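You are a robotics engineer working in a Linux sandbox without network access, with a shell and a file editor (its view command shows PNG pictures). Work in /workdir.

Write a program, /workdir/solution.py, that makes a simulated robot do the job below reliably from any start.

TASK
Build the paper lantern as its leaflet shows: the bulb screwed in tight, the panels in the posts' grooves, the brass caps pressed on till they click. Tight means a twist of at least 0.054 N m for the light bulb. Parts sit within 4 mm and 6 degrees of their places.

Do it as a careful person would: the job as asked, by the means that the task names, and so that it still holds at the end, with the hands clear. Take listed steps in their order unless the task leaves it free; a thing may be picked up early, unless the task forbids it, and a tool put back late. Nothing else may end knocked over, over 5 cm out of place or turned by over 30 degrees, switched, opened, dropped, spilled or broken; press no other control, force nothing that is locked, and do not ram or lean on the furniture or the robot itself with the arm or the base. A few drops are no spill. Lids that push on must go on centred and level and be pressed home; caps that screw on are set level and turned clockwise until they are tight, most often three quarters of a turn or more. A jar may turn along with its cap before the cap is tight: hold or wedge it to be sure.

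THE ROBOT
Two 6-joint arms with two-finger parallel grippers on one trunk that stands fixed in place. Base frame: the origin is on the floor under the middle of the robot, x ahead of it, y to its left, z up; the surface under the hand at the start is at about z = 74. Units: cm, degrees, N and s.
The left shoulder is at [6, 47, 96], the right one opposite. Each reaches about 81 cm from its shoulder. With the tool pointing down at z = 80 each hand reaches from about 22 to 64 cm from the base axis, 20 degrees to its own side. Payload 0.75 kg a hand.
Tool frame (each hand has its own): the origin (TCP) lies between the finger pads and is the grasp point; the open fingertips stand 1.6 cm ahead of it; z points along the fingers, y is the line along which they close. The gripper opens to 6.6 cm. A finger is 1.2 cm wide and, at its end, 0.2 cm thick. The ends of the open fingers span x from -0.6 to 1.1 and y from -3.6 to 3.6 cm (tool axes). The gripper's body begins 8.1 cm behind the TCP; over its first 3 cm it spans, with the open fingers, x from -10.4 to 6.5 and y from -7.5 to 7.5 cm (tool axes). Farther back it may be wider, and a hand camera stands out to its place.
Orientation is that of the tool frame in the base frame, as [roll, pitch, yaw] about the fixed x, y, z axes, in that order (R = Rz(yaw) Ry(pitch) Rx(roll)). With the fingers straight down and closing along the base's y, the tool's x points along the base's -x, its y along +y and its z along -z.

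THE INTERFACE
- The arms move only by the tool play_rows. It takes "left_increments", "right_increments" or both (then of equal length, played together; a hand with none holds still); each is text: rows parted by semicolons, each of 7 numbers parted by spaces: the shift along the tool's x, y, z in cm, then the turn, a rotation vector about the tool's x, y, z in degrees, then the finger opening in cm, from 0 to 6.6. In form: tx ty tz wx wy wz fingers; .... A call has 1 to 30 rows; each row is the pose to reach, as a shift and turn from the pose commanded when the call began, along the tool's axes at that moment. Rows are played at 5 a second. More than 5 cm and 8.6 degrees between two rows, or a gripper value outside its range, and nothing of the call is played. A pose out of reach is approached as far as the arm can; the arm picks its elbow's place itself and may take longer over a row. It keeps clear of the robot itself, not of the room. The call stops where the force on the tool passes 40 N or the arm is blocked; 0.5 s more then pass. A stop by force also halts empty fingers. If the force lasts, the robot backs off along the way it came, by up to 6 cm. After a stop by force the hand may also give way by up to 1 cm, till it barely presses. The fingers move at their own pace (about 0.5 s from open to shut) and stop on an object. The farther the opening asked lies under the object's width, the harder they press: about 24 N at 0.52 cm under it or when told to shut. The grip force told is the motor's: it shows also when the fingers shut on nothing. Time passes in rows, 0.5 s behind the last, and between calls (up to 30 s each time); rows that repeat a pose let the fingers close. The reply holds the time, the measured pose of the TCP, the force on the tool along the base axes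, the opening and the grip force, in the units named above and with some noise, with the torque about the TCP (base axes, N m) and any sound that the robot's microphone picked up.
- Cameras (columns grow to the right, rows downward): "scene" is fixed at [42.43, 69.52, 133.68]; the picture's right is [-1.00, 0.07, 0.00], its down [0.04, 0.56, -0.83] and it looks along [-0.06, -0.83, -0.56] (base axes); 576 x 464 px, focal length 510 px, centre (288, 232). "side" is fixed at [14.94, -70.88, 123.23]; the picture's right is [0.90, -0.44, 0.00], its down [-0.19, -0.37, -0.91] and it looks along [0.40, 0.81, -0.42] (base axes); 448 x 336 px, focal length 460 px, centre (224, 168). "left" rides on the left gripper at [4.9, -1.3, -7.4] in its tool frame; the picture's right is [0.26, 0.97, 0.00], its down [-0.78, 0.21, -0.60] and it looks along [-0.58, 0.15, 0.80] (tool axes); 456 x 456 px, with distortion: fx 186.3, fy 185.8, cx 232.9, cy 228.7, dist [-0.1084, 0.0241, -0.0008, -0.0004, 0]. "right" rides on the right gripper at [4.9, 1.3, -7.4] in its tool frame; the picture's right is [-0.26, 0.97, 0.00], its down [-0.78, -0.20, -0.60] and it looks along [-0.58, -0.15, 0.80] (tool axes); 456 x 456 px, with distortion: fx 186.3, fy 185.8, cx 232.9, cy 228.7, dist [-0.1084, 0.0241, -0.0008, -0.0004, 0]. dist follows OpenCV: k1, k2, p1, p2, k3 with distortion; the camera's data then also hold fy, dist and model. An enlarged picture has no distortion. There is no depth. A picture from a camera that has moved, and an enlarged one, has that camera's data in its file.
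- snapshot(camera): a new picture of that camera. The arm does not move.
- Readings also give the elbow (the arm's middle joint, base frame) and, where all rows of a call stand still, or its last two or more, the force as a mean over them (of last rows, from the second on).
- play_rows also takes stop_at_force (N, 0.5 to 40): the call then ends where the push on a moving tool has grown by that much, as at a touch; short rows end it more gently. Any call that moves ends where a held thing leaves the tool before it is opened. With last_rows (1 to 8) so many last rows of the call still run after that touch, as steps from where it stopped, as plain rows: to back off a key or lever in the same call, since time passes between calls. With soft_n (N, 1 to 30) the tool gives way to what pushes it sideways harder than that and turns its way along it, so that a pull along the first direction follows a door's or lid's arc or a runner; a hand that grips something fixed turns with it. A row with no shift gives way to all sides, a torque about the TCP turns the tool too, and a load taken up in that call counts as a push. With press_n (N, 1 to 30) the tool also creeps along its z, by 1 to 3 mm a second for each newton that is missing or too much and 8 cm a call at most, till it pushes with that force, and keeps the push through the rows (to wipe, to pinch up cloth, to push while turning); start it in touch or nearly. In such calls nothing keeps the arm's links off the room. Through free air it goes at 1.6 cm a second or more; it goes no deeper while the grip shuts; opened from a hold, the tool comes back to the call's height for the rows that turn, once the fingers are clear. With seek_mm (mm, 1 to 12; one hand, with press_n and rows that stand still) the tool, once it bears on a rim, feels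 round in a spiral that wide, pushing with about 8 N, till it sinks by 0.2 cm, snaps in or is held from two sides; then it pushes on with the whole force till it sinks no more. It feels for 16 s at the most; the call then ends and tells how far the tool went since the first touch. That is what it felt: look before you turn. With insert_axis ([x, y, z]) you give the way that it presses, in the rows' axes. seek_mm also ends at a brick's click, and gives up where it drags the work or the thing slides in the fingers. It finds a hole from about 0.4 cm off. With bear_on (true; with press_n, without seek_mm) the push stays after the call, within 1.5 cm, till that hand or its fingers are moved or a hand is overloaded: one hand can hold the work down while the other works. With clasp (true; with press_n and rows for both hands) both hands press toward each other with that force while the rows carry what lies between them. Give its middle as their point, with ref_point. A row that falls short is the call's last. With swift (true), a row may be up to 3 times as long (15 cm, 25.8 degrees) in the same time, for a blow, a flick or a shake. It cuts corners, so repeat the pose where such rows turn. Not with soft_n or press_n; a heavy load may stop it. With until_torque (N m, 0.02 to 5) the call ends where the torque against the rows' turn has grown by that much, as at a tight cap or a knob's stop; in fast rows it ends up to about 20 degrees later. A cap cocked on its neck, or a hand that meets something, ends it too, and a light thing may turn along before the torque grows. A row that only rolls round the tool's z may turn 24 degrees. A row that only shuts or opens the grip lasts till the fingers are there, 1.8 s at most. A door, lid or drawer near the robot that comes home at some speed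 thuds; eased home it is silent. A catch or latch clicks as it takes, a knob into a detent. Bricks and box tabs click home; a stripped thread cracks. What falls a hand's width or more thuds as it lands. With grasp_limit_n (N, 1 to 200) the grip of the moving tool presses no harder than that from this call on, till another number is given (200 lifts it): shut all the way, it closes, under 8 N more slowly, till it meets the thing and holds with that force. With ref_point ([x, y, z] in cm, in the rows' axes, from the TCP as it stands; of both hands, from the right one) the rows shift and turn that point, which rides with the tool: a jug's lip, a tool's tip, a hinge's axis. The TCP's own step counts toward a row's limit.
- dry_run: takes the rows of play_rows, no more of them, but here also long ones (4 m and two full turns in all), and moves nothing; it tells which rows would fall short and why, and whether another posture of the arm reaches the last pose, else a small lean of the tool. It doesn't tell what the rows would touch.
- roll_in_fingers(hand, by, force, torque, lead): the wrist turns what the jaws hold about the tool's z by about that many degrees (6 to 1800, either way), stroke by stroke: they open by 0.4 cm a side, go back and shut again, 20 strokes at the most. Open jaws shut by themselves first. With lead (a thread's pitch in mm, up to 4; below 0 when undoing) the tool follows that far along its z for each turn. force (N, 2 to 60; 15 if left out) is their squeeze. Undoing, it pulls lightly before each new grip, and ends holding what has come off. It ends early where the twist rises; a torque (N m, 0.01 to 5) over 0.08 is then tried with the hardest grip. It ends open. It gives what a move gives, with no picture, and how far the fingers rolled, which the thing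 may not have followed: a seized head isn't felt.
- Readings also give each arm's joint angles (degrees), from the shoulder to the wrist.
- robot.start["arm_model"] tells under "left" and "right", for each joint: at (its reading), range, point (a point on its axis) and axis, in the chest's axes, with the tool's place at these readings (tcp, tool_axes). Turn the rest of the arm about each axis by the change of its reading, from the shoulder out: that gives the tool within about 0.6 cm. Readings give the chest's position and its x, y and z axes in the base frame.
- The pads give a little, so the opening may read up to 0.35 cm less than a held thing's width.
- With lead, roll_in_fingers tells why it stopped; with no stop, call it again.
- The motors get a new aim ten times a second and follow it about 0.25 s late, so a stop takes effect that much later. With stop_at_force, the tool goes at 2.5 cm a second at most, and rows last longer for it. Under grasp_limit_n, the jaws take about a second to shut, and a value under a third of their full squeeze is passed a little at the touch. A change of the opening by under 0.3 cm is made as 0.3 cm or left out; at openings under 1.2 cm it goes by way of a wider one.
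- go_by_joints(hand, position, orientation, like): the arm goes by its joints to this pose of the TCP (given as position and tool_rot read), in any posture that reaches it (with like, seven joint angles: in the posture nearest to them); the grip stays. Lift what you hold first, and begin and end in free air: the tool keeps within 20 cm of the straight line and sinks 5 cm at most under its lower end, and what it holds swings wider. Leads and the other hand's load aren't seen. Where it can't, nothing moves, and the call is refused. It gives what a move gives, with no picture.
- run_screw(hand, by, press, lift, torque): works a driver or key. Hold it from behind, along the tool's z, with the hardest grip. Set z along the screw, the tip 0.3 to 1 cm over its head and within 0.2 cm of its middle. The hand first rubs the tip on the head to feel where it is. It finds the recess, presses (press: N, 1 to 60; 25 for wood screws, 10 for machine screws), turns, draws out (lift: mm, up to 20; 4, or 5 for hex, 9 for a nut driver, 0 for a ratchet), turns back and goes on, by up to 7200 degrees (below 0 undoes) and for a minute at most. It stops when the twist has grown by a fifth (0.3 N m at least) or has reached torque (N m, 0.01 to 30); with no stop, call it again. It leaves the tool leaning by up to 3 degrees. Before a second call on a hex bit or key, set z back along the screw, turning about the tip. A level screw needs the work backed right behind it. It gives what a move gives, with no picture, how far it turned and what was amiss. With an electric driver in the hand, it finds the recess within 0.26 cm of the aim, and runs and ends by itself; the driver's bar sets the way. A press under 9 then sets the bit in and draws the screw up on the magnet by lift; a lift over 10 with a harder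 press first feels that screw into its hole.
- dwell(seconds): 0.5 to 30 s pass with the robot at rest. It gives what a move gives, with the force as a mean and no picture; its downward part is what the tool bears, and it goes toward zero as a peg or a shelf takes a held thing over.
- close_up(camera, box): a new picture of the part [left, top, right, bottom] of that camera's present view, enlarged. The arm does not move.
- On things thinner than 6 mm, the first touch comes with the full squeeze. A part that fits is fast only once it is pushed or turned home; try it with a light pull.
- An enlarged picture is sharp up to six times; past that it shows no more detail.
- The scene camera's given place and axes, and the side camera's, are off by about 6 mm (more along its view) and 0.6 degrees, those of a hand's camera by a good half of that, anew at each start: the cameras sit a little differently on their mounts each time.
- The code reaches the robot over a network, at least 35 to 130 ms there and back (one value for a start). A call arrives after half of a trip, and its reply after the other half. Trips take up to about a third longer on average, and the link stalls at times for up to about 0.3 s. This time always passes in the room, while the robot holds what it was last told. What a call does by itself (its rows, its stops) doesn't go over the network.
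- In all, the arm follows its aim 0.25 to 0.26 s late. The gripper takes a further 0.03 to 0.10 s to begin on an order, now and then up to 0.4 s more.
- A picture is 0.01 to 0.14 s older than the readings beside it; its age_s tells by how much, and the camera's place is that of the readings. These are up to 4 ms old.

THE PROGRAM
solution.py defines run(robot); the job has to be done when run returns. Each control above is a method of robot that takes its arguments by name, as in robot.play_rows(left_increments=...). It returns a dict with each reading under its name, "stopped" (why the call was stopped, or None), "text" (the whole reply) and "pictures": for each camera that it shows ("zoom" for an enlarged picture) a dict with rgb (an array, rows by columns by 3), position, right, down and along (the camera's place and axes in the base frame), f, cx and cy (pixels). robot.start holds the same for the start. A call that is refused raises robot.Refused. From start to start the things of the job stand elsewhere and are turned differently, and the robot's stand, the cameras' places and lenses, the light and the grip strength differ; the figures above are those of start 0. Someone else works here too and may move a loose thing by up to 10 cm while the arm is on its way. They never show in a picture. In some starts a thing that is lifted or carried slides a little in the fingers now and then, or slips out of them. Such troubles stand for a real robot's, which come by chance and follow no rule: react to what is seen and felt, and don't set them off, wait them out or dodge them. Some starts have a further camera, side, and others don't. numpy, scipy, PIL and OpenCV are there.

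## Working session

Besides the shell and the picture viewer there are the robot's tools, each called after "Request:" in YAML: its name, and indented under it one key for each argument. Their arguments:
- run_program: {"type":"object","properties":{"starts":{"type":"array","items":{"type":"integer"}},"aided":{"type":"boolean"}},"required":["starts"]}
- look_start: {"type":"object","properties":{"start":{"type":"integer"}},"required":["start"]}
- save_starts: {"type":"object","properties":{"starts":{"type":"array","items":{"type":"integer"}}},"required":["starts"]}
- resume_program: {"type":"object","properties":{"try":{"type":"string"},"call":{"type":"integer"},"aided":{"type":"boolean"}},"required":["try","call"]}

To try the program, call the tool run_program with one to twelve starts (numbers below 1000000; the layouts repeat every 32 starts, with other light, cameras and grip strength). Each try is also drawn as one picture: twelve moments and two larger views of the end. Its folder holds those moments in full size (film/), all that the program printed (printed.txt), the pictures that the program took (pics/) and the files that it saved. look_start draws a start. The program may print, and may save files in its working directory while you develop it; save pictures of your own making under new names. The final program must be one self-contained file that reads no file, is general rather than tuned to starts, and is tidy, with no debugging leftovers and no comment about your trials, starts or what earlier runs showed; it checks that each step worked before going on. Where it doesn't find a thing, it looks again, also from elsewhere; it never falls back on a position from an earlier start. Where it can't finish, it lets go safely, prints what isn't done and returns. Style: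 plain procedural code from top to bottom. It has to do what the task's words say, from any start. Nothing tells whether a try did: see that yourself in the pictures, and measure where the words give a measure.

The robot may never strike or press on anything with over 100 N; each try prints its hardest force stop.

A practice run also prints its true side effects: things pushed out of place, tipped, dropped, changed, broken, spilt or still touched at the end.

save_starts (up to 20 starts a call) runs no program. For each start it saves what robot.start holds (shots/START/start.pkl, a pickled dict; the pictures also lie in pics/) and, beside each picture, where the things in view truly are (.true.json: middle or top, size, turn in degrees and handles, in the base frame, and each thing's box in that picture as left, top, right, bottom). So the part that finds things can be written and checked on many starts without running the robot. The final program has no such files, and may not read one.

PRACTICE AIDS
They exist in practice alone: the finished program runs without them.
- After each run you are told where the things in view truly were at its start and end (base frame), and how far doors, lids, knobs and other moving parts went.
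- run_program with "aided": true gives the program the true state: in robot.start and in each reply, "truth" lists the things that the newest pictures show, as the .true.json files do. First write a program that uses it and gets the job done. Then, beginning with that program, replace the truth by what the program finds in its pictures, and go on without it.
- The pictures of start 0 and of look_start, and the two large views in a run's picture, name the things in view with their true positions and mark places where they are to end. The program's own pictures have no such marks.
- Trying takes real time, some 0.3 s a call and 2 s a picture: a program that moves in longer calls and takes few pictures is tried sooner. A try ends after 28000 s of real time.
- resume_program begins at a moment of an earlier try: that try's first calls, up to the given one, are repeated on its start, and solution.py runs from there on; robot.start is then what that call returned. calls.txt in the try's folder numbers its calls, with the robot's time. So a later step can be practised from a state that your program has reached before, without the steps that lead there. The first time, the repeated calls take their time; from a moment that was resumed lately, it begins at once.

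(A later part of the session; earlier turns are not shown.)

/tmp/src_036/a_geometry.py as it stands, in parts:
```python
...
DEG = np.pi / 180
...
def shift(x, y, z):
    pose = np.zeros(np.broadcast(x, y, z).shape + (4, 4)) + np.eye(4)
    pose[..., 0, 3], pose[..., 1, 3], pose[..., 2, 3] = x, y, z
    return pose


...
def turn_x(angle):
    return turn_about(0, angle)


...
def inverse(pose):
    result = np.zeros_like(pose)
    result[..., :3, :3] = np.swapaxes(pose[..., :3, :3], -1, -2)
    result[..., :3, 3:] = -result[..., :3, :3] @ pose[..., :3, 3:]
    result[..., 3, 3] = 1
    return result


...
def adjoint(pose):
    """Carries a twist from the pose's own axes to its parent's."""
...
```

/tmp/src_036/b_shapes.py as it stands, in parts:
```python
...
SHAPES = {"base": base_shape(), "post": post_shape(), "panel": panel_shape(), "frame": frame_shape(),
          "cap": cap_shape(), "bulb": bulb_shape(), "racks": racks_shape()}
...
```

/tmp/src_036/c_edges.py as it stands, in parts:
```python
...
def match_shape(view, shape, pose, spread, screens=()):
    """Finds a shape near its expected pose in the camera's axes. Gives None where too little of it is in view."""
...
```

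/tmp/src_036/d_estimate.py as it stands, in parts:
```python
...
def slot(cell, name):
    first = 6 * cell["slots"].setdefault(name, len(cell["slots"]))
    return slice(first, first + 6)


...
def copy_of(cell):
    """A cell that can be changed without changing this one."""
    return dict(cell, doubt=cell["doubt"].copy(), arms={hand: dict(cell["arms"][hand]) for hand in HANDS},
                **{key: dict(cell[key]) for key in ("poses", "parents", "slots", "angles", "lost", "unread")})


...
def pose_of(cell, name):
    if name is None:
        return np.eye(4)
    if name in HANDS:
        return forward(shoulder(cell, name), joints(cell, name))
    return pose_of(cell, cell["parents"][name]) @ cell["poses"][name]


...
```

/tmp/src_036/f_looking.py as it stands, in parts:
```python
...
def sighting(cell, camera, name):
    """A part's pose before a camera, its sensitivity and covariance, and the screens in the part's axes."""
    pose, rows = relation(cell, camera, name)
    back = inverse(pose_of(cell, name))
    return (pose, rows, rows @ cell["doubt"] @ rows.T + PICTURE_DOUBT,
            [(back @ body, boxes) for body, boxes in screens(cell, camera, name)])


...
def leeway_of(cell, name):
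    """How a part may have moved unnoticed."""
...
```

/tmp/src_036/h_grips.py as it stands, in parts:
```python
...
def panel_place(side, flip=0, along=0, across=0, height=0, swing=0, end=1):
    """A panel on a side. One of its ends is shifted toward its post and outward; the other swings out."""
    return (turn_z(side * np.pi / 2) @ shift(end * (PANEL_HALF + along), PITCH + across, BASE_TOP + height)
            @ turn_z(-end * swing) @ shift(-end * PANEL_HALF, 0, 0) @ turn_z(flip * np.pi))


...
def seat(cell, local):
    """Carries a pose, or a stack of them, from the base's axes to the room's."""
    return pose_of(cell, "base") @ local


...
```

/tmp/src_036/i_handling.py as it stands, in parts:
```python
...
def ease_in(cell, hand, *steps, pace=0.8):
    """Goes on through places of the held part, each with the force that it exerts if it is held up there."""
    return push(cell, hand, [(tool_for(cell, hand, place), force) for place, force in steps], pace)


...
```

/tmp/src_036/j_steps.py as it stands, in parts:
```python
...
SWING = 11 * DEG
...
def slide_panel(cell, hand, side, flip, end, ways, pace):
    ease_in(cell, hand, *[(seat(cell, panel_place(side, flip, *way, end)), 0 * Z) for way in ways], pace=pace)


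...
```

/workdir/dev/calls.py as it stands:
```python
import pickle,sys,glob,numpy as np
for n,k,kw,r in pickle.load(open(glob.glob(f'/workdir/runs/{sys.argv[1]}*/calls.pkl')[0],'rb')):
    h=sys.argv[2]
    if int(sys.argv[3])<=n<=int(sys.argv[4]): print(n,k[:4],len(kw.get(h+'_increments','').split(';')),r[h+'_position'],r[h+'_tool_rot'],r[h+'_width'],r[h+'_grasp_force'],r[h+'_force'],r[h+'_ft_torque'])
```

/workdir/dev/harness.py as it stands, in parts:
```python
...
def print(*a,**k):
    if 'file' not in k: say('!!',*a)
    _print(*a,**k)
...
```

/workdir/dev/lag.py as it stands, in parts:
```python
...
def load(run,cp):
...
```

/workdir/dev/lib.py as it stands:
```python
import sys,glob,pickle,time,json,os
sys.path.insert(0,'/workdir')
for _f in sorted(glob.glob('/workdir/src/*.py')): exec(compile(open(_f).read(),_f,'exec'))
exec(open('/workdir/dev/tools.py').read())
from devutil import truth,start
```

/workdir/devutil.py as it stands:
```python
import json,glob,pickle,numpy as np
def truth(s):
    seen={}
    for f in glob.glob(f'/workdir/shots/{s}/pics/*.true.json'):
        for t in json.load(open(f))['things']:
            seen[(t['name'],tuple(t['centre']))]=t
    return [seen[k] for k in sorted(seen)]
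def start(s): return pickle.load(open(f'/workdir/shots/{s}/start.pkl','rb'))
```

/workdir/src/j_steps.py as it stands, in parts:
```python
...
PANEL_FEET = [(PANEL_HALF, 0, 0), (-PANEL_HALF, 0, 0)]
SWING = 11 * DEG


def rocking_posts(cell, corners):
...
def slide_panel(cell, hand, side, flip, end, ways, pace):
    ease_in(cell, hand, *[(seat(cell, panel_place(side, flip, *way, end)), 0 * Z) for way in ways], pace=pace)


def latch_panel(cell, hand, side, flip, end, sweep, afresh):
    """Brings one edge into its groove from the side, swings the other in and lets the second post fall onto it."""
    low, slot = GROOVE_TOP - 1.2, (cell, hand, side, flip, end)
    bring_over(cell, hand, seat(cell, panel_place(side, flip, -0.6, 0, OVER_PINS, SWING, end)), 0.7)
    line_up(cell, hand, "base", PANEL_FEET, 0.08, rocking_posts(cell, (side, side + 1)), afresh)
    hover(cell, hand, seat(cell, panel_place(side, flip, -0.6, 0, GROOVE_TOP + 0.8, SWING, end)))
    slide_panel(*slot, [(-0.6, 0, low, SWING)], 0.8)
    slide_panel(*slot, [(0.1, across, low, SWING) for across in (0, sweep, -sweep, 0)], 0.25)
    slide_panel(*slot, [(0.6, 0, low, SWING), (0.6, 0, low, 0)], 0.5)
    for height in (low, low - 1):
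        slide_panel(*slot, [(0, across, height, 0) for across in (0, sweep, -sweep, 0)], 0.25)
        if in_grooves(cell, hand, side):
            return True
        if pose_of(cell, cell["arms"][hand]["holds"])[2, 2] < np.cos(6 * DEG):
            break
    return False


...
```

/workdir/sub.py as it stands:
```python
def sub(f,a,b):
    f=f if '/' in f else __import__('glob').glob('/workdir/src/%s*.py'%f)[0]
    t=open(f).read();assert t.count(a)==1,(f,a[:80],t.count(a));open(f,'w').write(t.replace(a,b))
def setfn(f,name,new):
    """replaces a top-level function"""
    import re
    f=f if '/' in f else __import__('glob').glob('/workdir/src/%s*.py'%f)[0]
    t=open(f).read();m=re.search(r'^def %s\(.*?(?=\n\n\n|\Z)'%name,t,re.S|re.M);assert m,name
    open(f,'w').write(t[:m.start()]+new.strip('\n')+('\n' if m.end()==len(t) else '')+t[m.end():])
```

```bash
cd /workdir && cat > /tmp/ed30.py <<'E'
from sub import *
sub('j_',"""    ease_in(cell, hand, *[(seat(cell, panel_place(side, flip, *way, end)), 0 * Z) for way in ways], pace=pace)
""",'''    """Moves the held panel through some places at a side. Gives how far it then trails across its plane."""
    places = [seat(cell, panel_place(side, flip, *way, end)) for way in ways]
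    ease_in(cell, hand, *[(place, 0 * Z) for place in places], pace=pace)
    return min(abs((inverse(places[-1]) @ pose_of(cell, cell["arms"][hand]["holds"]))[1, 3]), 0.25)
''')
sub('j_',"""    slide_panel(*slot, [(0.1, across, low, SWING) for across in (0, sweep, -sweep, 0)], 0.25)
""","""    trail = slide_panel(*slot, [(0.1, across, low, SWING) for across in sweep * TO_AND_FRO], 0.25) / 2
""")
sub('j_',"""        slide_panel(*slot, [(0, across, height, 0) for across in (0, sweep, -sweep, 0)], 0.25)
""","""        trail = slide_panel(*slot, [(0, across, height, 0) for across in (sweep + trail) * TO_AND_FRO], 0.25)
""")
sub('j_',"SWING = 11 * DEG\n","SWING = 11 * DEG\nTO_AND_FRO = np.array([0, 1, -1, 0])\n")
E
PYTHONPATH=/workdir python3 /tmp/ed30.py; ./lg 036_start100 | awk '/pick_up .* post/{k++} k==4{print; n++} n>38{exit}' | cut -c1-150;  ./lg 036_start104 | awk '/CHECKPOINT press_caps 11/{p=1} p{print; n++} n>44{exit}' | cut -c1-150
```

```text
[311 560s] pick_up left post 4 lean 20 az 87 at [-0.28  0.   11.1 ] [35.03 23.75 74.04] yaw -93.6 tilt 0.4
[320 575s]   -> line_up None sd 0.209 mm [352.3 235.4 786.3] deg [ -0.8   0.2 -91.4]
[320 575s]   -> pick_up width 1.51
[325 582s]   -> line_up base sd 0.066 mm [ 55.  -60.9  45.1] deg [-9.2  0.8 89.2]
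[326 584s]   -> hover mm [-1.   1.1  1.1] deg [-0.1  0.  -0.2]
[327 585s]   -> ease_in mm [-5.1  0.4  7. ] deg [0.5 0.1 0.2] F [-0.57 -0.56 -1.2 ] read [ 1.5  1.  12.1]
[328 588s]   -> ease_in mm [-3.2  3.4 10. ] deg [1.  0.1 0.4] F [-0.28 -0.28 -1.5 ] read [-0.1  0.9  2.6]
[329 589s]   -> ease_in mm [-1.1  0.9  1.8] deg [-0.  -0.2  0.3] F [0. 0. 0.] read [ 1.5 -2.7 -5.1]
[334 592s]   -> line_up base sd 0.083 mm [ 51.4 -61.2  39.3] deg [-1.2  9.1 90.5]
[337 596s]   -> hover mm [-0.4 -0.6  0.9] deg [-0.2 -0.1  0.2]
[338 597s]   -> ease_in mm [-3.2  1.   5.4] deg [0.2 0.4 0.3] F [-0.56  0.57 -1.2 ] read [ 6.6 -5.3  3.1]
[339 600s]   -> ease_in mm [-4.4  0.4  8. ] deg [ 0.3  0.5 -0.3] F [-0.28  0.29 -1.5 ] read [-7.6  6.6  8.2]
[340 602s]   -> ease_in mm [-1.2 -0.2  1.9] deg [-0.  -0.3  0.2] F [0. 0. 0.] read [ 3.3 -3.  -2.9]
[349 611s]   -> line_up base sd 0.060 mm [ 54.3 -59.5  41.1] deg [-7.5  0.8 89.7]
[351 614s]   -> hover mm [-0.6 -0.1  0.6] deg [ 0.  -0.   0.1]
[352 615s]   -> ease_in mm [-3.2 -0.8  5.7] deg [ 0.5 -0.2  0.2] F [-0.57 -0.56 -1.2 ] read [-6.2  7.7 11. ]
[353 617s]   -> ease_in mm [-1.9  4.4  6.9] deg [0.9 0.  0.2] F [-0.29 -0.28 -1.5 ] read [ 2.8 -2.5  2.9]
[354 619s]   -> ease_in mm [-0.3  0.9 -0.3] deg [ 0.1 -0.3  0.2] F [0. 0. 0.] read [-0.1  0.3 -4.8]
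[360 627s]   -> line_up base sd 0.042 mm [ 52.2 -59.7  40.7] deg [-0.5  8.  89.1]
[363 630s]   -> hover mm [-1.   0.3 -0.6] deg [0.2 0.3 0. ]
[364 631s]   -> ease_in mm [-2.9  2.   5.5] deg [0.3 0.5 0. ] F [-0.56  0.57 -1.2 ] read [ 6.2 -5.4  1.1]
[365 634s]   -> ease_in mm [-3.2  2.2  8.4] deg [ 0.3  0.7 -0.4] F [-0.28  0.29 -1.5 ] read [-7.4  7.6  8.3]
[366 636s]   -> ease_in mm [-1.7  0.9 -0.1] deg [0.1 0.  0. ] F [0. 0. 0.] read [ 0.5 -0.5 -4.7]
[374 645s]   -> line_up base sd 0.041 mm [ 56.1 -59.2  39.9] deg [-7.9  0.7 90.4]
[376 647s]   -> hover mm [-1.2 -0.3  0.7] deg [-0.2 -0.1  0.2]
[377 649s]   -> ease_in mm [-4.5  2.   5.9] deg [ 0.5  0.2 -0.2] F [-0.57 -0.56 -1.2 ] read [ 0.8 -0.9 12.1]
[378 651s]   -> ease_in mm [-2.2  5.3  8.8] deg [0.9 0.2 0.1] F [-0.29 -0.28 -1.5 ] read [0.8 0.  2.2]
[379 652s]   -> ease_in mm [-1.2  0.3  0.8] deg [-0.1 -0.2  0.3] F [0. 0. 0.] read [ 1.3 -0.5 -4.2]
[387 669s]   -> line_up base sd 0.031 mm [ 51.  -61.4  38.5] deg [-1.8  9.  91.6]
[391 673s]   -> hover mm [-0.6 -2.   0.2] deg [-0.2  0.1  0.1]
[392 675s]   -> ease_in mm [ 1.5 -1.6  1.9] deg [-0.1 -0.2  0.2] F [-0.56  0.57 -1.2 ] read [ 8.5 -6.5  0. ]
[393 678s]   -> ease_in mm [ 2.7 -2.6 -2.5] deg [-0.3 -0.8  0.3] F [-0.28  0.29 -1.5 ] read [-8.6  8.7 -1.4]
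[394 679s]   -> ease_in mm [ 2.4 -2.3 -1.9] deg [-0.4 -1.   0.3] F [-0.  -0.  -1.5] read [-2.3  1.4  3.3]
[395 680s]   -> ease_in mm [ 1.  -1.3  0.1] deg [-0.3 -0.8  0.3] F [-0. -0. -3.] read [ 0.3 -0.1  6.9]
[396 680s]   -> line_up base sd 0.179 mm [ 54.1 -52.3   8.6] deg [ 1.5 -0.6 88.4]
[396 680s] let_go left post 4 [51.13 10.43 74.85] yaw 178.6 tilt 1.4 lean 19 az -3
[399 683s]   -> is_seated post 4 3 True mm [ 0.  -0.2  0.7] deg [ 0.2 -0.3 -0.3]
[399 683s] CHECKPOINT fit_next 5
[399 683s] ===== fit_next panel
[439 809s] CHECKPOINT press_caps 11
[439 809s] ===== fit_next cap
[439 809s] pick_up right cap 2 lean 25 az -59 at [-1.    0.    1.34] [ 30.62 -31.64  74.89] yaw 121.1 tilt 95.4
[441 818s]    see 441 right cap 2 q0.71 n155 s9 WIDER [ 0.11 -0.08 -0.67] [ 0.9 -5.9 -0.1]
[446 824s]   -> line_up None sd 0.149 mm [ 309.2 -324.2  792.1] deg [-91.5  52.5  92.7]
[446 824s]   -> pick_up width 1.58
[450 834s]   -> line_up frame sd 0.027 mm [-56.7  54.1  40. ] deg [ -2.5  -4.  -45.1]
[454 838s]   -> hover mm [0.6 0.3 2.2] deg [ 0.3 -0.3 -0. ]
[455 840s]   -> ease_in mm [ 2.4  3.9 12.3] deg [ 1.5 -1.3  0.3] F [-0.  -0.  -1.5] read [ 1.1 -2.1 22.4]
[456 840s]   -> line_up frame sd 0.099 mm [-54.7  53.7  27.5] deg [  0.7  -3.  -43.3]
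[457 842s]   -> ease_in mm [-1.3 -1.5 -3.4] deg [-0.2  0.7 -0.1] F [0. 0. 0.] read [-0.2 -0.5 -5.3]
[458 842s]   -> line_up frame sd 0.117 mm [-52.3  55.6  37.1] deg [  0.    0.2 -45.6]
[463 847s]   -> hover mm [0.6 0.6 1.8] deg [ 0.4 -0.3 -0.1]
[464 848s]   -> ease_in mm [ 1.8  3.  10.2] deg [ 1.4 -0.9 -0.1] F [-0.  -0.  -1.5] read [-0.3  0.5 19.9]
[465 848s]   -> line_up frame sd 0.109 mm [-54.1  55.3  27.5] deg [  1.9   1.9 -44.2]
[466 850s]   -> ease_in mm [-0.1 -2.9 -5.6] deg [-0.4  0.9 -0.4] F [0. 0. 0.] read [ 0.3  0.1 -3.6]
[467 850s]    see 467 scene cap 2 q0.41 n25 s2 REJECTED [-0.   -0.02  0.14] [-0.4 11.1  0.5]
[469 856s]    see 469 left cap 2 q0.32 n45 s1 REJECTED [-0.36 -0.04  0.24] [-1.1  7.3  0.3]
[471 859s]    see 471 left cap 2 q0.38 n45 s1 REJECTED [ 0.16 -0.04  0.29] [-1.4 -5.3 -0.2]
[473 859s]    see 473 right cap 2 q0.35 n39 s18 REJECTED [ 0.7  -0.03  0.  ] [-0.9 -5.2 -0.5]
[474 859s]    see 474 right cap 2 q0.30 n34 s11 REJECTED [-0.46  0.13  0.  ] [1.2 4.1 1.9]
[474 859s]   -> line_up frame sd 0.167 mm [-61.6  58.4  36. ] deg [ -7.    0.1 -45.7]
[479 865s]   -> hover mm [ 0.6 -0.8  0.1] deg [ 0.2  0.  -0.3]
[480 867s]   -> ease_in mm [ 0.   0.  -0.5] deg [ 0.2  0.3 -0.3] F [-0.  -0.  -1.5] read [0.8 0.2 6.2]
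[481 867s]    see 481 right cap 2 q0.38 n26 s10 REJECTED [-0.69  0.07 -0.11] [0.8 4.3 0.7]
[482 867s]    see 482 right cap 2 q0.41 n28 s3 REJECTED [-0.81  0.08 -0.27] [ 0.3 -3.1 -0.4]
[482 867s] !! Trouble: cap 2 is not seen in the hand.
[483 869s] put_down right [ 50.68 -42.97  74.91] yaw 60.0 tilt 90.0
[486 902s]   -> line_up None sd 0.176 mm [ 500.7 -434.   780.7] deg [-37.8  71.6  48.1]
[487 904s]   -> hover mm [ 0.6  0.5 -1. ] deg [0.1 0.  0. ]
[488 905s]   -> ease_in mm [-4.9 -0.4 -0.2] deg [-0.1 -0.1  0. ] F [-0. -0. -1.] read [-7.8 -1.8 11.4]
[488 905s] let_go right cap 2 [ 50.71 -43.01  75.41] yaw 60.1 tilt 89.9 lean 37 az -122
[491 908s]    see 491 right cap 2 q0.28 n172 s3 REJECTED [ 0.05 -0.12  0.4 ] [6.2 0.3 0.1]
[492 908s]    see 492 side cap 2 q0.41 n68 s6 REJECTED [-0.01 -0.47  0.52] [-5.7  3.3  0.1]
[492 908s] pick_up right cap 2 lean 30 az -120 at [-0.97  0.    1.52] [ 50.68 -42.97  74.91] yaw 60.0 tilt 90.0
[501 917s]   -> line_up None sd 0.161 mm [ 510.5 -423.4  796.2] deg [-50.8  87.1  45.2]
[501 917s]   -> pick_up width 1.57
[501 917s] put_down right [ 54.29 -32.97  74.91] yaw -90.0 tilt 90.0
[504 928s]   -> line_up None sd 0.155 mm [ 542.3 -330.5  794.5] deg [ 71.2  70.8 -68. ]
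[505 930s]   -> hover mm [ 0.2 -1.1 -0.1] deg [0.3 0.1 0.1]
[506 931s]   -> ease_in mm [-4.9 -0.6  0.5] deg [-0.1 -0.1  0.2] F [-0. -0. -1.] read [-9.2 -3.3 12.5]
[506 931s] let_go right cap 2 [ 54.23 -33.03  75.4 ] yaw -89.9 tilt 89.9 lean 24 az 90
[509 934s] pick_up right cap 2 lean 22 az 84 at [-1.    0.    1.34] [ 54.46 -33.    74.92] yaw -97.6 tilt 92.2
[511 935s]    see 511 right cap 2 q0.37 n167 s2 REJECTED [-0.02  0.01 -0.02] [0.4 0.3 0.2]
[511 935s] lose cap 2
```

```bash
cd /workdir && ls runs/036_start104/views | grep jpg | awk -F. '$1>=446 && $1<=483' | tr '\n' ' '; ./vw 036_start104 4 380 446 449 450 456 458 465 467 481; python3 dev/calls.py 036_start104 right 447 466 | cut -c1-140; cat dev/aims.py
```

```text
0446.jpg 0449.jpg 0450.jpg 0456.jpg 0458.jpg 0465.jpg 0467.jpg 0469.jpg 0471.jpg 0472.jpg 0473.jpg 0474.jpg 0481.jpg 0482.jpg 447 play 30 [33.83, -31.98, 95.37] [-127.3, -46.3, -82.0] 1.58 33.4 [-1.4, -3.9, 0.6] [-0.06, -0.06, -0.18]
448 play 14 [35.04, -21.98, 95.3] [175.3, -69.9, 6.3] 1.58 32.9 [-2.0, -4.3, 1.8] [-0.02, -0.09, -0.16]
451 play 3 [35.39, -21.76, 94.22] [177.3, -66.1, 5.0] 1.58 33.2 [-1.6, -1.3, 3.4] [-0.06, -0.14, -0.16]
452 play 1 [35.41, -21.77, 94.22] [178.8, -66.1, 3.3] 1.58 33.1 [1.2, 3.6, 3.4] [-0.09, -0.22, -0.05]
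453 play 1 [35.36, -21.81, 94.23] [179.1, -65.9, 3.1] 1.58 33.7 [1.3, 3.5, 3.2] [-0.05, -0.21, -0.08]
454 play 1 [35.33, -21.84, 94.21] [179.3, -65.9, 2.9] 1.58 32.9 [-0.1, 1.2, 9.8] [-0.06, -0.18, -0.07]
455 play 4 [35.47, -21.53, 94.09] [-177.8, -66.9, 0.5] 1.58 33.2 [1.1, -2.1, 22.4] [0.01, -0.08, 0.09]
457 play 7 [35.42, -21.52, 95.15] [178.5, -64.2, 3.0] 1.58 33.6 [-0.2, -0.5, -5.3] [-0.02, -0.09, 0.02]
459 play 3 [35.19, -21.63, 94.2] [178.9, -64.5, 3.8] 1.58 33.0 [0.2, 1.3, 7.0] [0.03, -0.03, -0.08]
460 play 1 [35.29, -21.7, 94.18] [179.0, -64.7, 3.8] 1.58 32.8 [-0.7, 1.6, 7.5] [-0.05, -0.12, -0.17]
461 play 1 [35.37, -21.72, 94.19] [179.0, -64.7, 3.7] 1.58 32.5 [-1.4, -1.8, 7.8] [-0.02, -0.24, 0.01]
462 play 1 [35.38, -21.72, 94.19] [179.6, -64.6, 3.0] 1.58 32.5 [-1.3, 0.2, 9.0] [-0.05, -0.12, -0.07]
463 play 1 [35.36, -21.77, 94.17] [179.7, -64.6, 2.7] 1.58 32.6 [0.2, 1.3, 10.2] [0.05, 0.04, 0.11]
464 play 4 [35.45, -21.57, 93.88] [-177.9, -65.2, 0.5] 1.63 33.0 [-0.3, 0.5, 19.9] [-0.05, -0.26, -0.16]
466 play 5 [35.47, -21.9, 94.55] [178.8, -66.8, 2.8] 1.58 32.6 [0.3, 0.1, -3.6] [0.07, 0.18, 0.04]
exec(open('/workdir/dev/lib.py').read())
run,cp,h,a,b=sys.argv[1],sys.argv[2],sys.argv[3],int(sys.argv[4]),int(sys.argv[5])
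n0,_,c=pickle.load(open(glob.glob('/workdir/runs/'+cp)[0],'rb'));T=forward(SHOULDER[h],c['arms'][h]['aim'])
for n,k,kw,r in pickle.load(open(glob.glob(f'/workdir/runs/{run}*/calls.pkl')[0],'rb')):
    if n<=n0 or h+'_increments' not in kw: continue
    row=np.array(kw[h+'_increments'].split(';')[-1].split(),float);T=T@from_twist(row[:6]*(1,1,1,DEG,DEG,DEG))
    q=posture(SHOULDER[h],T)/DEG;rd=posture(SHOULDER[h],read_pose(r,h))/DEG
    if a<=n<=b: print(n,'aim',T[:3,3],q,'lag',q-rd,r[h+'_width'])
```

View /tmp/m.png

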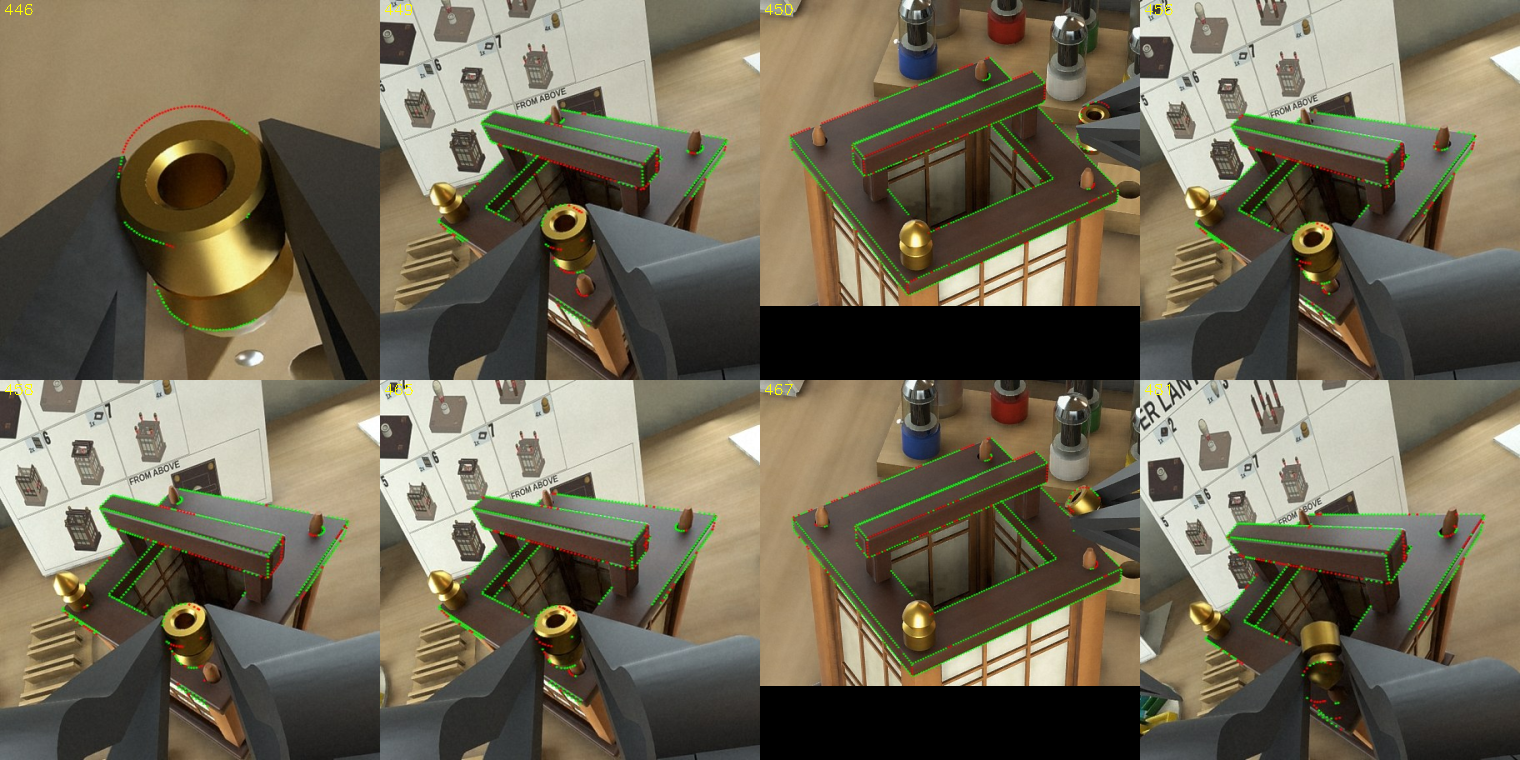

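```bash
cd /workdir && cat src/c_edges.py; cat dev/tools.py | head -60
```

```text
# ---------------------------------------------------------------- matching a shape to the edges in a picture

BINS = 8
GAMMA = 2.0


def to_pixels(view, points):
    """Pixels of points that are given in the camera's axes."""
    flat = points[..., :2] / np.maximum(points[..., 2:], 0.5)
    if view["dist"] is not None:
        squared = np.minimum((flat ** 2).sum(-1, keepdims=True), 5.0)
        flat = flat * (1 + view["dist"][0] * squared + view["dist"][1] * squared ** 2)
    return flat * view["focal"] + view["centre"]


def inside_picture(view, points, border=3):
    pixels = to_pixels(view, points)
    return (points[..., 2] > 1.5) & ((pixels > border) & (pixels < view["size"] - 1 - border)).all(-1)


def find_edges(view):
    """Adds the picture's edge points, and for each direction the distance to the nearest of them."""
    light = (view["rgb"].astype(np.float32) + 6) ** GAMMA
    grey = light.mean(2)
    layers = [cv2.GaussianBlur(grey, (0, 0), 0.8),
              cv2.GaussianBlur(light[..., 0] - light[..., 1], (0, 0), 1.3) * 1.3,
              cv2.GaussianBlur(light[..., 1] - light[..., 2], (0, 0), 1.3) * 0.7]
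    gx = np.array([cv2.Scharr(layer, -1, 1, 0) / 32 for layer in layers])
    gy = np.array([cv2.Scharr(layer, -1, 0, 1) / 32 for layer in layers])
    xx, yy, xy = (gx * gx).sum(0), (gy * gy).sum(0), (gx * gy).sum(0)
    strength = np.sqrt((xx + yy + np.hypot(xx - yy, 2 * xy)) / 2)
    angle = np.arctan2(2 * xy, xx - yy) / 2
    rows, columns = np.indices(grey.shape, np.float32)
    ahead, behind = (cv2.remap(strength, columns + s * np.cos(angle), rows + s * np.sin(angle), cv2.INTER_LINEAR,
                               borderMode=cv2.BORDER_REPLICATE) for s in (1, -1))
    contrast = strength / (2 * GAMMA * cv2.GaussianBlur(grey, (0, 0), 1.2) ** (1 - 0.5 / GAMMA))
    around = cv2.dilate(contrast, np.ones((7, 7), np.uint8))
    floor = max(0.07, 2.6 * np.percentile(contrast[::3, ::3], 35))
    ridge = (strength >= ahead) & (strength > behind) & (contrast > floor) & (contrast > 0.25 * around)
    _, labels, stats, _ = cv2.connectedComponentsWithStats(ridge.astype(np.uint8))
    ridge &= stats[labels, cv2.CC_STAT_AREA] >= 7
    offset = ((ahead - behind)[ridge] / (2 * (2 * strength - ahead - behind)[ridge] + 1e-6))
    across = angle[ridge]
    view["edge points"] = np.c_[columns[ridge] + offset * np.cos(across), rows[ridge] + offset * np.sin(across)]
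    view["edge tree"] = cKDTree(np.c_[view["edge points"], 2.5 * np.cos(2 * across), 2.5 * np.sin(2 * across)])
    view["edge angle"] = across
    view["distance"] = np.array([
        cv2.distanceTransform((~(ridge & (np.abs(wrap(angle - k * np.pi / BINS, np.pi)) < 19 * DEG))).astype(np.uint8),
                              cv2.DIST_L2, 3) for k in range(BINS)])


def turned_lines(profile, eye):
    """The outline of a body of revolution about z, as seen from the eye."""
    step = np.diff(profile, axis=0)
    normal = unit(np.c_[step[:, 1], -step[:, 0]])
    reach, bearing = np.hypot(eye[0], eye[1]) + 1e-9, heading(eye)
    level = normal[:, 0] * profile[:-1, 0] - normal[:, 1] * (eye[2] - profile[:-1, 1])
    cosine = level / np.where(np.abs(normal[:, 0]) < 1e-6, 1e-9, normal[:, 0] * reach)
    lines, seen = [], []
    for side in (1, -1):
        angle = bearing + side * np.arccos(np.clip(cosine, -1, 1))
        ends = [np.c_[p[:, 0] * np.cos(angle), p[:, 0] * np.sin(angle), p[:, 1]] for p in (profile[:-1], profile[1:])]
        lines.append(np.stack(ends, 1))
        seen.append(np.abs(cosine) < 1)
    angles = np.arange(25) * np.pi / 12
    middle = angles[:-1] + np.pi / 24
    facing = normal[:, :1] * reach * np.cos(middle - bearing) > level[:, None]
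    for k in range(1, len(profile) - 1):
        radius = profile[k, 0] * 1.005
        rim = np.c_[radius * np.cos(angles), radius * np.sin(angles), np.full(25, profile[k, 1])]
        lines.append(np.stack([rim[:-1], rim[1:]], 1))
        convex = normal[k - 1, 0] * normal[k, 1] > normal[k - 1, 1] * normal[k, 0]
        crease = normal[k - 1] @ normal[k] < 0.5
        seen.append(convex & ((facing[k - 1] != facing[k]) | (crease & facing[k])))
    return np.concatenate(lines), np.concatenate(seen)


def shape_lines(shape, eye):
    """All lines of a shape, and which of them face the eye."""
    lines = shape["lines"]
    sight = unit(eye - lines[:, 0])
    seen = np.maximum((sight * lines[:, 2]).sum(1), (sight * lines[:, 3]).sum(1)) > 0.04
    if shape["profile"] is None:
        return lines[:, :2], seen
    more, more_seen = turned_lines(shape["profile"], eye)
    return np.concatenate([lines[:, :2], more]), np.r_[seen, more_seen]


def blocked(points, eye, boxes):
    """Which points lie behind or in one of the boxes (low and high corners), seen from the eye."""
    if len(boxes) == 0 or len(points) == 0:
        return np.zeros(len(points), bool)
    ray = eye - points
    ray = np.where(np.abs(ray) < 1e-9, 1e-9, ray)[:, None]
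    low, high = (boxes[:, 0] - points[:, None]) / ray, (boxes[:, 1] - points[:, None]) / ray
    enter, leave = np.minimum(low, high).max(2), np.maximum(low, high).min(2)
    return ((enter < leave) & (leave > 0) & (enter < 1)).any(1)


def edge_samples(view, shape, pose, screens):
    """Points on the lines of a shape (its pose in the camera's axes) that should show in the picture.

    Screens are the things that may stand in front: each a pose in the shape's axes and its boxes.
    """
    eye = inverse(pose)[:3, 3]
    lines, seen = shape_lines(shape, eye)
    index = np.flatnonzero(seen)
    ends = to_pixels(view, apply(pose, lines[index]))
    length = np.linalg.norm(ends[:, 1] - ends[:, 0], axis=1)
    counts = np.clip(np.round(length / 4), length > 1.2, 400).astype(int)
    line = np.repeat(index, counts)
    part = (np.arange(len(line)) - np.repeat(np.cumsum(counts) - counts, counts) + 0.5) / np.repeat(counts, counts)
    points = lines[line, 0] + part[:, None] * (lines[line, 1] - lines[line, 0])
    keep = inside_picture(view, apply(pose, points))
    points, line = points[keep], line[keep]
    keep = ~blocked(points, eye, shape["solid"] + np.array([[0.06], [-0.06]]))
    if shape["profile"] is not None:
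        radius, height = shape["profile"].T
        probes = points[:, None] + unit(eye - points)[:, None] * np.geomspace(0.15, 12, 24)[:, None]
        limit = np.interp(probes[..., 2], height, radius, left=0, right=0)
        keep &= ~(np.hypot(probes[..., 0], probes[..., 1]) < limit - 0.05).any(1)
    for screen, boxes in screens:
        back = inverse(screen)
        keep &= ~blocked(apply(back, points), apply(back, eye), boxes)
    points, line = points[keep], line[keep]
    return points, unit(lines[line, 1] - lines[line, 0]), line


def sample_motion(view, pose, points, tangents):
    """The samples' pixels, the direction across their lines, and how the pixels move with a twist of the shape."""
    seen = apply(pose, points)
    pixels = to_pixels(view, seen)
    slope = np.stack([to_pixels(view, seen + 1e-3 * pose[:3, k]) - pixels for k in range(3)], 2) * 1e3
    along = unit((slope @ tangents[:, :, None])[..., 0])
    motion = np.concatenate([slope, np.cross(points[:, None], slope)], 2)
    return pixels, np.c_[-along[:, 1], along[:, 0]], motion


def edge_gaps(view, pixels, normals, places):
    """For each row of places (the samples' pixels under one guess), the distances to edges that run the same way."""
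    bins = np.round(np.arctan2(normals[:, 1], normals[:, 0]) * BINS / np.pi).astype(int) % BINS
    width, height = view["size"]
    columns, rows = (places[..., 0] + 0.5).astype(np.int32), (places[..., 1] + 0.5).astype(np.int32)
    outside = (columns < 0) | (columns >= width) | (rows < 0) | (rows >= height)
    index = (bins * height + np.clip(rows, 0, height - 1)) * width + np.clip(columns, 0, width - 1)
    return np.where(outside, 50, view["distance"].ravel()[index])


def search_twists(view, pixels, normals, motion, spread, count=4):
    """The few twists, within the spread (a covariance), that lay the samples best on the edges."""
    rng = np.random.default_rng(0)
    pick = np.linspace(0, len(pixels) - 1, min(len(pixels), 140)).astype(int)
    pixels, normals, motion = pixels[pick], normals[pick], motion[pick]
    root = np.linalg.cholesky(spread)
    _, sizes, modes = np.linalg.svd((normals[:, None] @ motion)[:, 0] @ root, full_matrices=False)
    sizes = sizes / np.sqrt(len(pick)) + 1e-6
    basis = root @ modes.T
    moves = (motion @ basis).reshape(-1, 6).T.astype(np.float32)
    scale = 1.5
    while np.prod(np.maximum(1, 3.5 * sizes / scale)) > 3000:
        scale *= 1.15
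    guesses = rng.normal(size=(3000, 6)) * np.where(sizes > 0.4 * scale, 1.3, 0.3)
    guesses[0] = 0
    while True:
        places = pixels + (guesses.astype(np.float32) @ moves).reshape(len(guesses), -1, 2)
        gaps = np.minimum(edge_gaps(view, pixels, normals, places) / (1.5 * scale), 1)
        order = np.argsort(gaps.mean(1) + 0.005 * (guesses ** 2).sum(1))[:600]
        best = []
        while len(order) and len(best) < (count if scale < 1.6 else 30):
            best.append(guesses[order[0]])
            order = order[np.linalg.norm((guesses[order] - best[-1]) * sizes, axis=1) > max(scale, 2.0)]
        if scale < 1.6:
            return [basis @ guess for guess in best]
        noise = rng.normal(size=(len(best), 1500 // len(best), 6)) * np.minimum(0.6, 0.45 * scale / sizes)
        noise[:, 0] = 0
        guesses = (np.array(best)[:, None] + noise).reshape(-1, 6)
        scale = max(1.5, scale * 0.62)


def pixels_per_cm(view, pose, points):
    return view["focal"][0] / np.median(apply(pose, points)[:, 2])


def sample_variance(view, pose, samples):
    """The samples of one line share most of their error, so many of them tell little more than a few."""
    points, _, line = samples
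    bias = 0.25 ** 2 + (0.012 * pixels_per_cm(view, pose, points)) ** 2
    return 0.5 ** 2 + bias * np.maximum(np.bincount(line)[line], 6) / 2


def settle_on_edges(view, pose, twist, samples, spread):
    """Refines a twist of the pose. Gives it with the edges' information about it and each sample's misfit."""
    points, tangents, _ = samples
    weight_of_prior, variance = np.linalg.inv(spread), sample_variance(view, pose, samples)
    for gate in np.array([4.0, 3.0, 2.2, 1.8, 1.6, 1.6]) * max(1, pixels_per_cm(view, pose, points) / 50):
        pixels, normals, motion = sample_motion(view, pose @ from_twist(twist), points, tangents)
        across = np.arctan2(normals[:, 1], normals[:, 0])
        match = view["edge tree"].query(np.c_[pixels, 2.5 * np.cos(2 * across), 2.5 * np.sin(2 * across)])[1]
        gap = view["edge points"][match] - pixels
        misfit = (gap * normals).sum(1)
        alike = (np.abs(wrap(view["edge angle"][match] - across, np.pi)) < 28 * DEG) & (np.hypot(*gap.T) < gate + 1)
        agree = alike * np.maximum(1 - (misfit / gate) ** 2, 0) ** 2
        rows = (normals[:, None] @ motion)[:, 0]
        weights = agree / variance
        information = rows.T @ (rows * weights[:, None])
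        twist = twist + np.linalg.solve(information + weight_of_prior,
                                        rows.T @ (weights * misfit) - weight_of_prior @ twist)
    return twist, information, agree, match


def match_shape(view, shape, pose, spread, screens=()):
    """Finds a shape near its expected pose in the camera's axes. Gives None where too little of it is in view."""
    if "distance" not in view:
        find_edges(view)
    samples = edge_samples(view, shape, pose, screens)
    if len(samples[0]) < 16 or len(view["edge points"]) < 16:
        return None
    fits = []
    for twist in search_twists(view, *sample_motion(view, pose, *samples[:2]), spread):
        twist, _, agree, _ = settle_on_edges(view, pose, twist, samples, spread)
        fits.append((agree.mean() - 0.005 * twist @ np.linalg.solve(spread, twist), twist))
    twist = max(fits, key=lambda fit: fit[0])[1]
    back = inverse(from_twist(twist))
    samples = edge_samples(view, shape, pose @ from_twist(twist), [(back @ s, boxes) for s, boxes in screens])
    if len(samples[0]) < 16:
        return None
    twist, information, agree, match = settle_on_edges(view, pose, twist, samples, spread)
    return {"twist": twist, "information": information, "quality": agree.mean(), "count": len(agree),
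            "surprise": twist @ np.linalg.solve(spread, twist), "samples": samples, "agree": agree, "match": match}
import pickle,time,json,glob,os
from PIL import Image
np.set_printoptions(precision=2,suppress=True,linewidth=200)
KIND={'lantern base':'base','lantern top frame':'frame','lantern post':'post','paper panel':'panel','brass post cap':'cap','light bulb':'bulb'}
def truepose(t):
    n=t['name'];x,y,z=t['centre'];a=t['yaw']*DEG
    if 'bulb' in n: return shift(x,y,z)@turn_z(a+np.pi)@turn_y(t['tilt']*DEG)@shift(0,0,-t['size'][2]/2)
    if 'cap' in n: return shift(x,y,z)@turn_z(a)@turn_y(t['tilt']*DEG)@shift(0,0,-t['size'][2]/2)
    return flat_pose(x,y,a,z-t['size'][2]/2)
def true_parts(tru):
    out={};cnt={}
    for t in sorted(tru,key=lambda t:(t['name'],t['centre'])):
        k=KIND.get(t['name'])
        if k:
            cnt[k]=cnt.get(k,0)+1;out[k if k in('base','frame','bulb') else '%s %d'%(k,cnt[k])]=truepose(t)
    return out
def put_truth(cell,tru):
    P=true_parts(tru)
    for n,T in P.items():
        k=kind_of(n);set_frame(cell,n,T,{'panel':doubt((.05,.3,.03),(2,.2,.5)),'cap':doubt(.06,1),'bulb':doubt(.2,2),'post':doubt((.05,.05,.03),(.3,.3,1))}.get(k,doubt((.05,.05,.01),(.05,.05,.5))))
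    p=P['post 1'][:3,3];set_frame(cell,'racks',flat_pose(p[0],p[1]+7.8,0),doubt(.05,.1))
    if 'set_scenery' in globals(): set_scenery(cell)
def loadpic(f):
    p=json.load(open(f[:-4]+'.json'));p['rgb']=np.array(Image.open(f).convert('RGB'));return p
def draw(view,items,scale=1):
    im=cv2.resize(view['rgb'],None,fx=scale,fy=scale,interpolation=cv2.INTER_CUBIC)
    for pose,fit in items:
        px=(to_pixels(view,apply(pose,fit['samples'][0]))+0.5)*scale-0.5
        for p,a in zip(px,fit['agree']): cv2.circle(im,tuple(np.round(p*8).astype(int)),6,(0,255,0) if a>0.4 else (255,0,0),-1,cv2.LINE_AA,3)
    return im
def drawboxes(im,view,cam,bodies,col=(0,255,255),scale=1):
    for pose,boxes in bodies:
        for lo,hi in boxes:
            for l in prism(np.array([hi[:2],(lo[0],hi[1]),lo[:2],(hi[0],lo[1])]),lo[2],hi[2]):
                P=apply(inverse(cam)@pose,np.linspace(l[0],l[1],6))
                if (P[:,2]>1).all(): cv2.polylines(im,[np.round(((to_pixels(view,P)+.5)*scale-.5)*8).astype(np.int32)],False,col,1,cv2.LINE_AA,3)
    return im
def grid(ims,cols,out='/tmp/m.png',size=None):
    if size: ims=[cv2.resize(i,None,fx=size/max(i.shape[:2]),fy=size/max(i.shape[:2]),interpolation=cv2.INTER_AREA) for i in ims]
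    h=max(i.shape[0] for i in ims);w=max(i.shape[1] for i in ims);W=np.zeros((h*((len(ims)+cols-1)//cols),w*cols,3),np.uint8)
    for k,i in enumerate(ims): W[k//cols*h:k//cols*h+i.shape[0],k%cols*w:k%cols*w+i.shape[1]]=i
    Image.fromarray(W).save(out)
class Fake:
    Refused=ValueError
    def __init__(s,st): s.start=st
def loadview(run,n):
    c,v=pickle.load(open(glob.glob(f'/workdir/runs/{run}*/views/%04d.pkl'%n)[0],'rb'));P=np.zeros((216,216));k=len(c['doubt']);P[:k,:k]=c['doubt'];c['doubt']=P;return c,v
def rect(v,pose,o,ex,ey,W,H,s=40):
    u,w=np.meshgrid(np.arange(W*s)/s,np.arange(H*s)/s);P=np.array(o)+u[...,None]*np.array(ex)+w[...,None]*np.array(ey)
    px=to_pixels(v,apply(pose,P.reshape(-1,3))).reshape(P.shape[:2]+(2,)).astype(np.float32)
    im=cv2.remap(v['rgb'],px[...,0],px[...,1],cv2.INTER_CUBIC)
    for k in range(W): cv2.line(im,(k*s,0),(k*s,8),(0,255,255))
    for k in range(H): cv2.line(im,(0,k*s),(8,k*s),(0,255,255))
    return im
```

```bash
cd /workdir && cat > dev/t_flip.py <<'E'
exec(open('/workdir/dev/lib.py').read())
import re
FLIP=shift(0,0,2.5)@turn_x(np.pi)
def move_axes(cell,name,T):
    place,carry=slot(cell,name),adjoint(inverse(T))
    cell["poses"][name]=cell["poses"][name]@T
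    cell["doubt"][place,:]=carry@cell["doubt"][place,:];cell["doubt"][:,place]=cell["doubt"][:,place]@carry.T
out=[]
for d in sorted(sum((glob.glob(f'/workdir/runs/{r}') for r in sys.argv[2:]),[])):
    run=os.path.basename(d);done=set()
    for l in open(d+'/log.txt'):
        m=re.search(r'see (\d+) (left|right) (cap \d) q([\d.]+)',l)
        if not m or (m.group(1),m.group(3)) in done: continue
        done.add((m.group(1),m.group(3)));n,name=int(m.group(1)),m.group(3)
        c,v=pickle.load(open(f'{d}/views/{n:04d}.pkl','rb'));P=np.zeros((216,216));k=len(c['doubt']);P[:k,:k]=c['doubt'];c['doubt']=P
        if name not in c['poses'] or name in c['lost'] or c['parents'][name]=='frame': continue
        r=[]
        for T in (np.eye(4),FLIP):
            t=copy_of(c);move_axes(t,name,T)
            pose,rows,spread,hid=sighting(t,v['camera'],name)
            fs=[match_shape(v,SHAPES['cap'],pose,s,hid) for s in (spread,spread+leeway_of(t,name))]
            f=max([f for f in fs if f],key=lambda f:f['quality']*f['count']**.5,default=None)
            r+=[f['quality'],f['count']] if f else [0,0]
        out.append((run,n,name,'table' if c['parents'][name] is None else 'own' if c['parents'][name]==m.group(2) else 'other',*r))
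pickle.dump(out,open(sys.argv[1],'wb'))
E
(OMP_NUM_THREADS=1 timeout 550 python3 dev/t_flip.py /tmp/f1.pkl '036_start*' &  OMP_NUM_THREADS=1 timeout 550 python3 dev/t_flip.py /tmp/f2.pkl '035_start*' '034_start*'; wait); python3 - <<'E'
import pickle,numpy as np
R=pickle.load(open('/tmp/f1.pkl','rb'))+pickle.load(open('/tmp/f2.pkl','rb'))
for w in ('table','own','other'):
    S=[r for r in R if r[3]==w];d=np.array([r[6]-r[4] for r in S])
    print(w,len(S),'same q pct',np.percentile([r[4] for r in S],[1,5,25,50,75]).round(2),'diff pct',np.percentile(d,[5,25,50,75,90,97]).round(2))
    for r in sorted(S,key=lambda r:r[4]-r[6])[:14 if w=='table' else 8]: print('   ',r[0],r[1],r[2],'%.2f n%d  flip %.2f n%d'%r[4:])
E
```

```text
table 354 same q pct [0.   0.04 0.78 0.82 0.85] diff pct [-0.46 -0.39 -0.35 -0.29 -0.07  0.  ]
    036_start104 95 cap 2 0.49 n164  flip 0.78 n205
    036_start104 77 cap 2 0.45 n167  flip 0.71 n201
    035_start33 463 cap 2 0.25 n46  flip 0.50 n16
    036_start103 602 cap 3 0.09 n142  flip 0.15 n114
    036_start103 600 cap 3 0.07 n140  flip 0.12 n107
    035_start77 534 cap 3 0.16 n176  flip 0.21 n217
    036_start100 741 cap 4 0.10 n69  flip 0.14 n49
    034_start68 765 cap 2 0.01 n151  flip 0.05 n228
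    036_start104 516 cap 2 0.00 n116  flip 0.04 n82
    036_start100 808 cap 3 0.28 n107  flip 0.32 n151
    035_start33 462 cap 2 0.28 n163  flip 0.29 n189
    036_start104 491 cap 2 0.35 n168  flip 0.35 n250
    036_start104 514 cap 2 0.04 n268  flip 0.04 n244
    036_start100 739 cap 4 0.00 n172  flip 0.00 n172
own 523 same q pct [0.41 0.55 0.75 0.85 0.91] diff pct [-0.59 -0.42 -0.32 -0.23 -0.13  0.04]
    036_start104 83 cap 2 0.33 n105  flip 0.97 n117
    036_start104 82 cap 2 0.34 n109  flip 0.96 n116
    036_start104 89 cap 2 0.48 n104  flip 0.92 n139
    036_start102 526 cap 1 0.00 n0  flip 0.36 n30
    036_start104 458 cap 2 0.47 n37  flip 0.81 n63
    036_start104 446 cap 2 0.63 n102  flip 0.90 n198
    036_start104 449 cap 2 0.63 n38  flip 0.87 n63
    036_start104 456 cap 2 0.54 n31  flip 0.77 n61
other 63 same q pct [0.28 0.45 0.69 0.8  0.84] diff pct [-0.48 -0.38 -0.31 -0.25 -0.14  0.02]
    036_start104 469 cap 2 0.33 n41  flip 0.44 n32
    035_start79 606 cap 2 0.30 n50  flip 0.37 n62
    035_start67 626 cap 1 0.44 n33  flip 0.45 n45
    035_start79 598 cap 2 0.26 n48  flip 0.22 n71
    035_start78 620 cap 4 0.59 n26  flip 0.51 n47
    036_start104 85 cap 2 0.86 n61  flip 0.77 n84
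    034_start64 426 cap 3 0.69 n29  flip 0.55 n39
    036_start99 640 cap 3 0.72 n38  flip 0.58 n18
```

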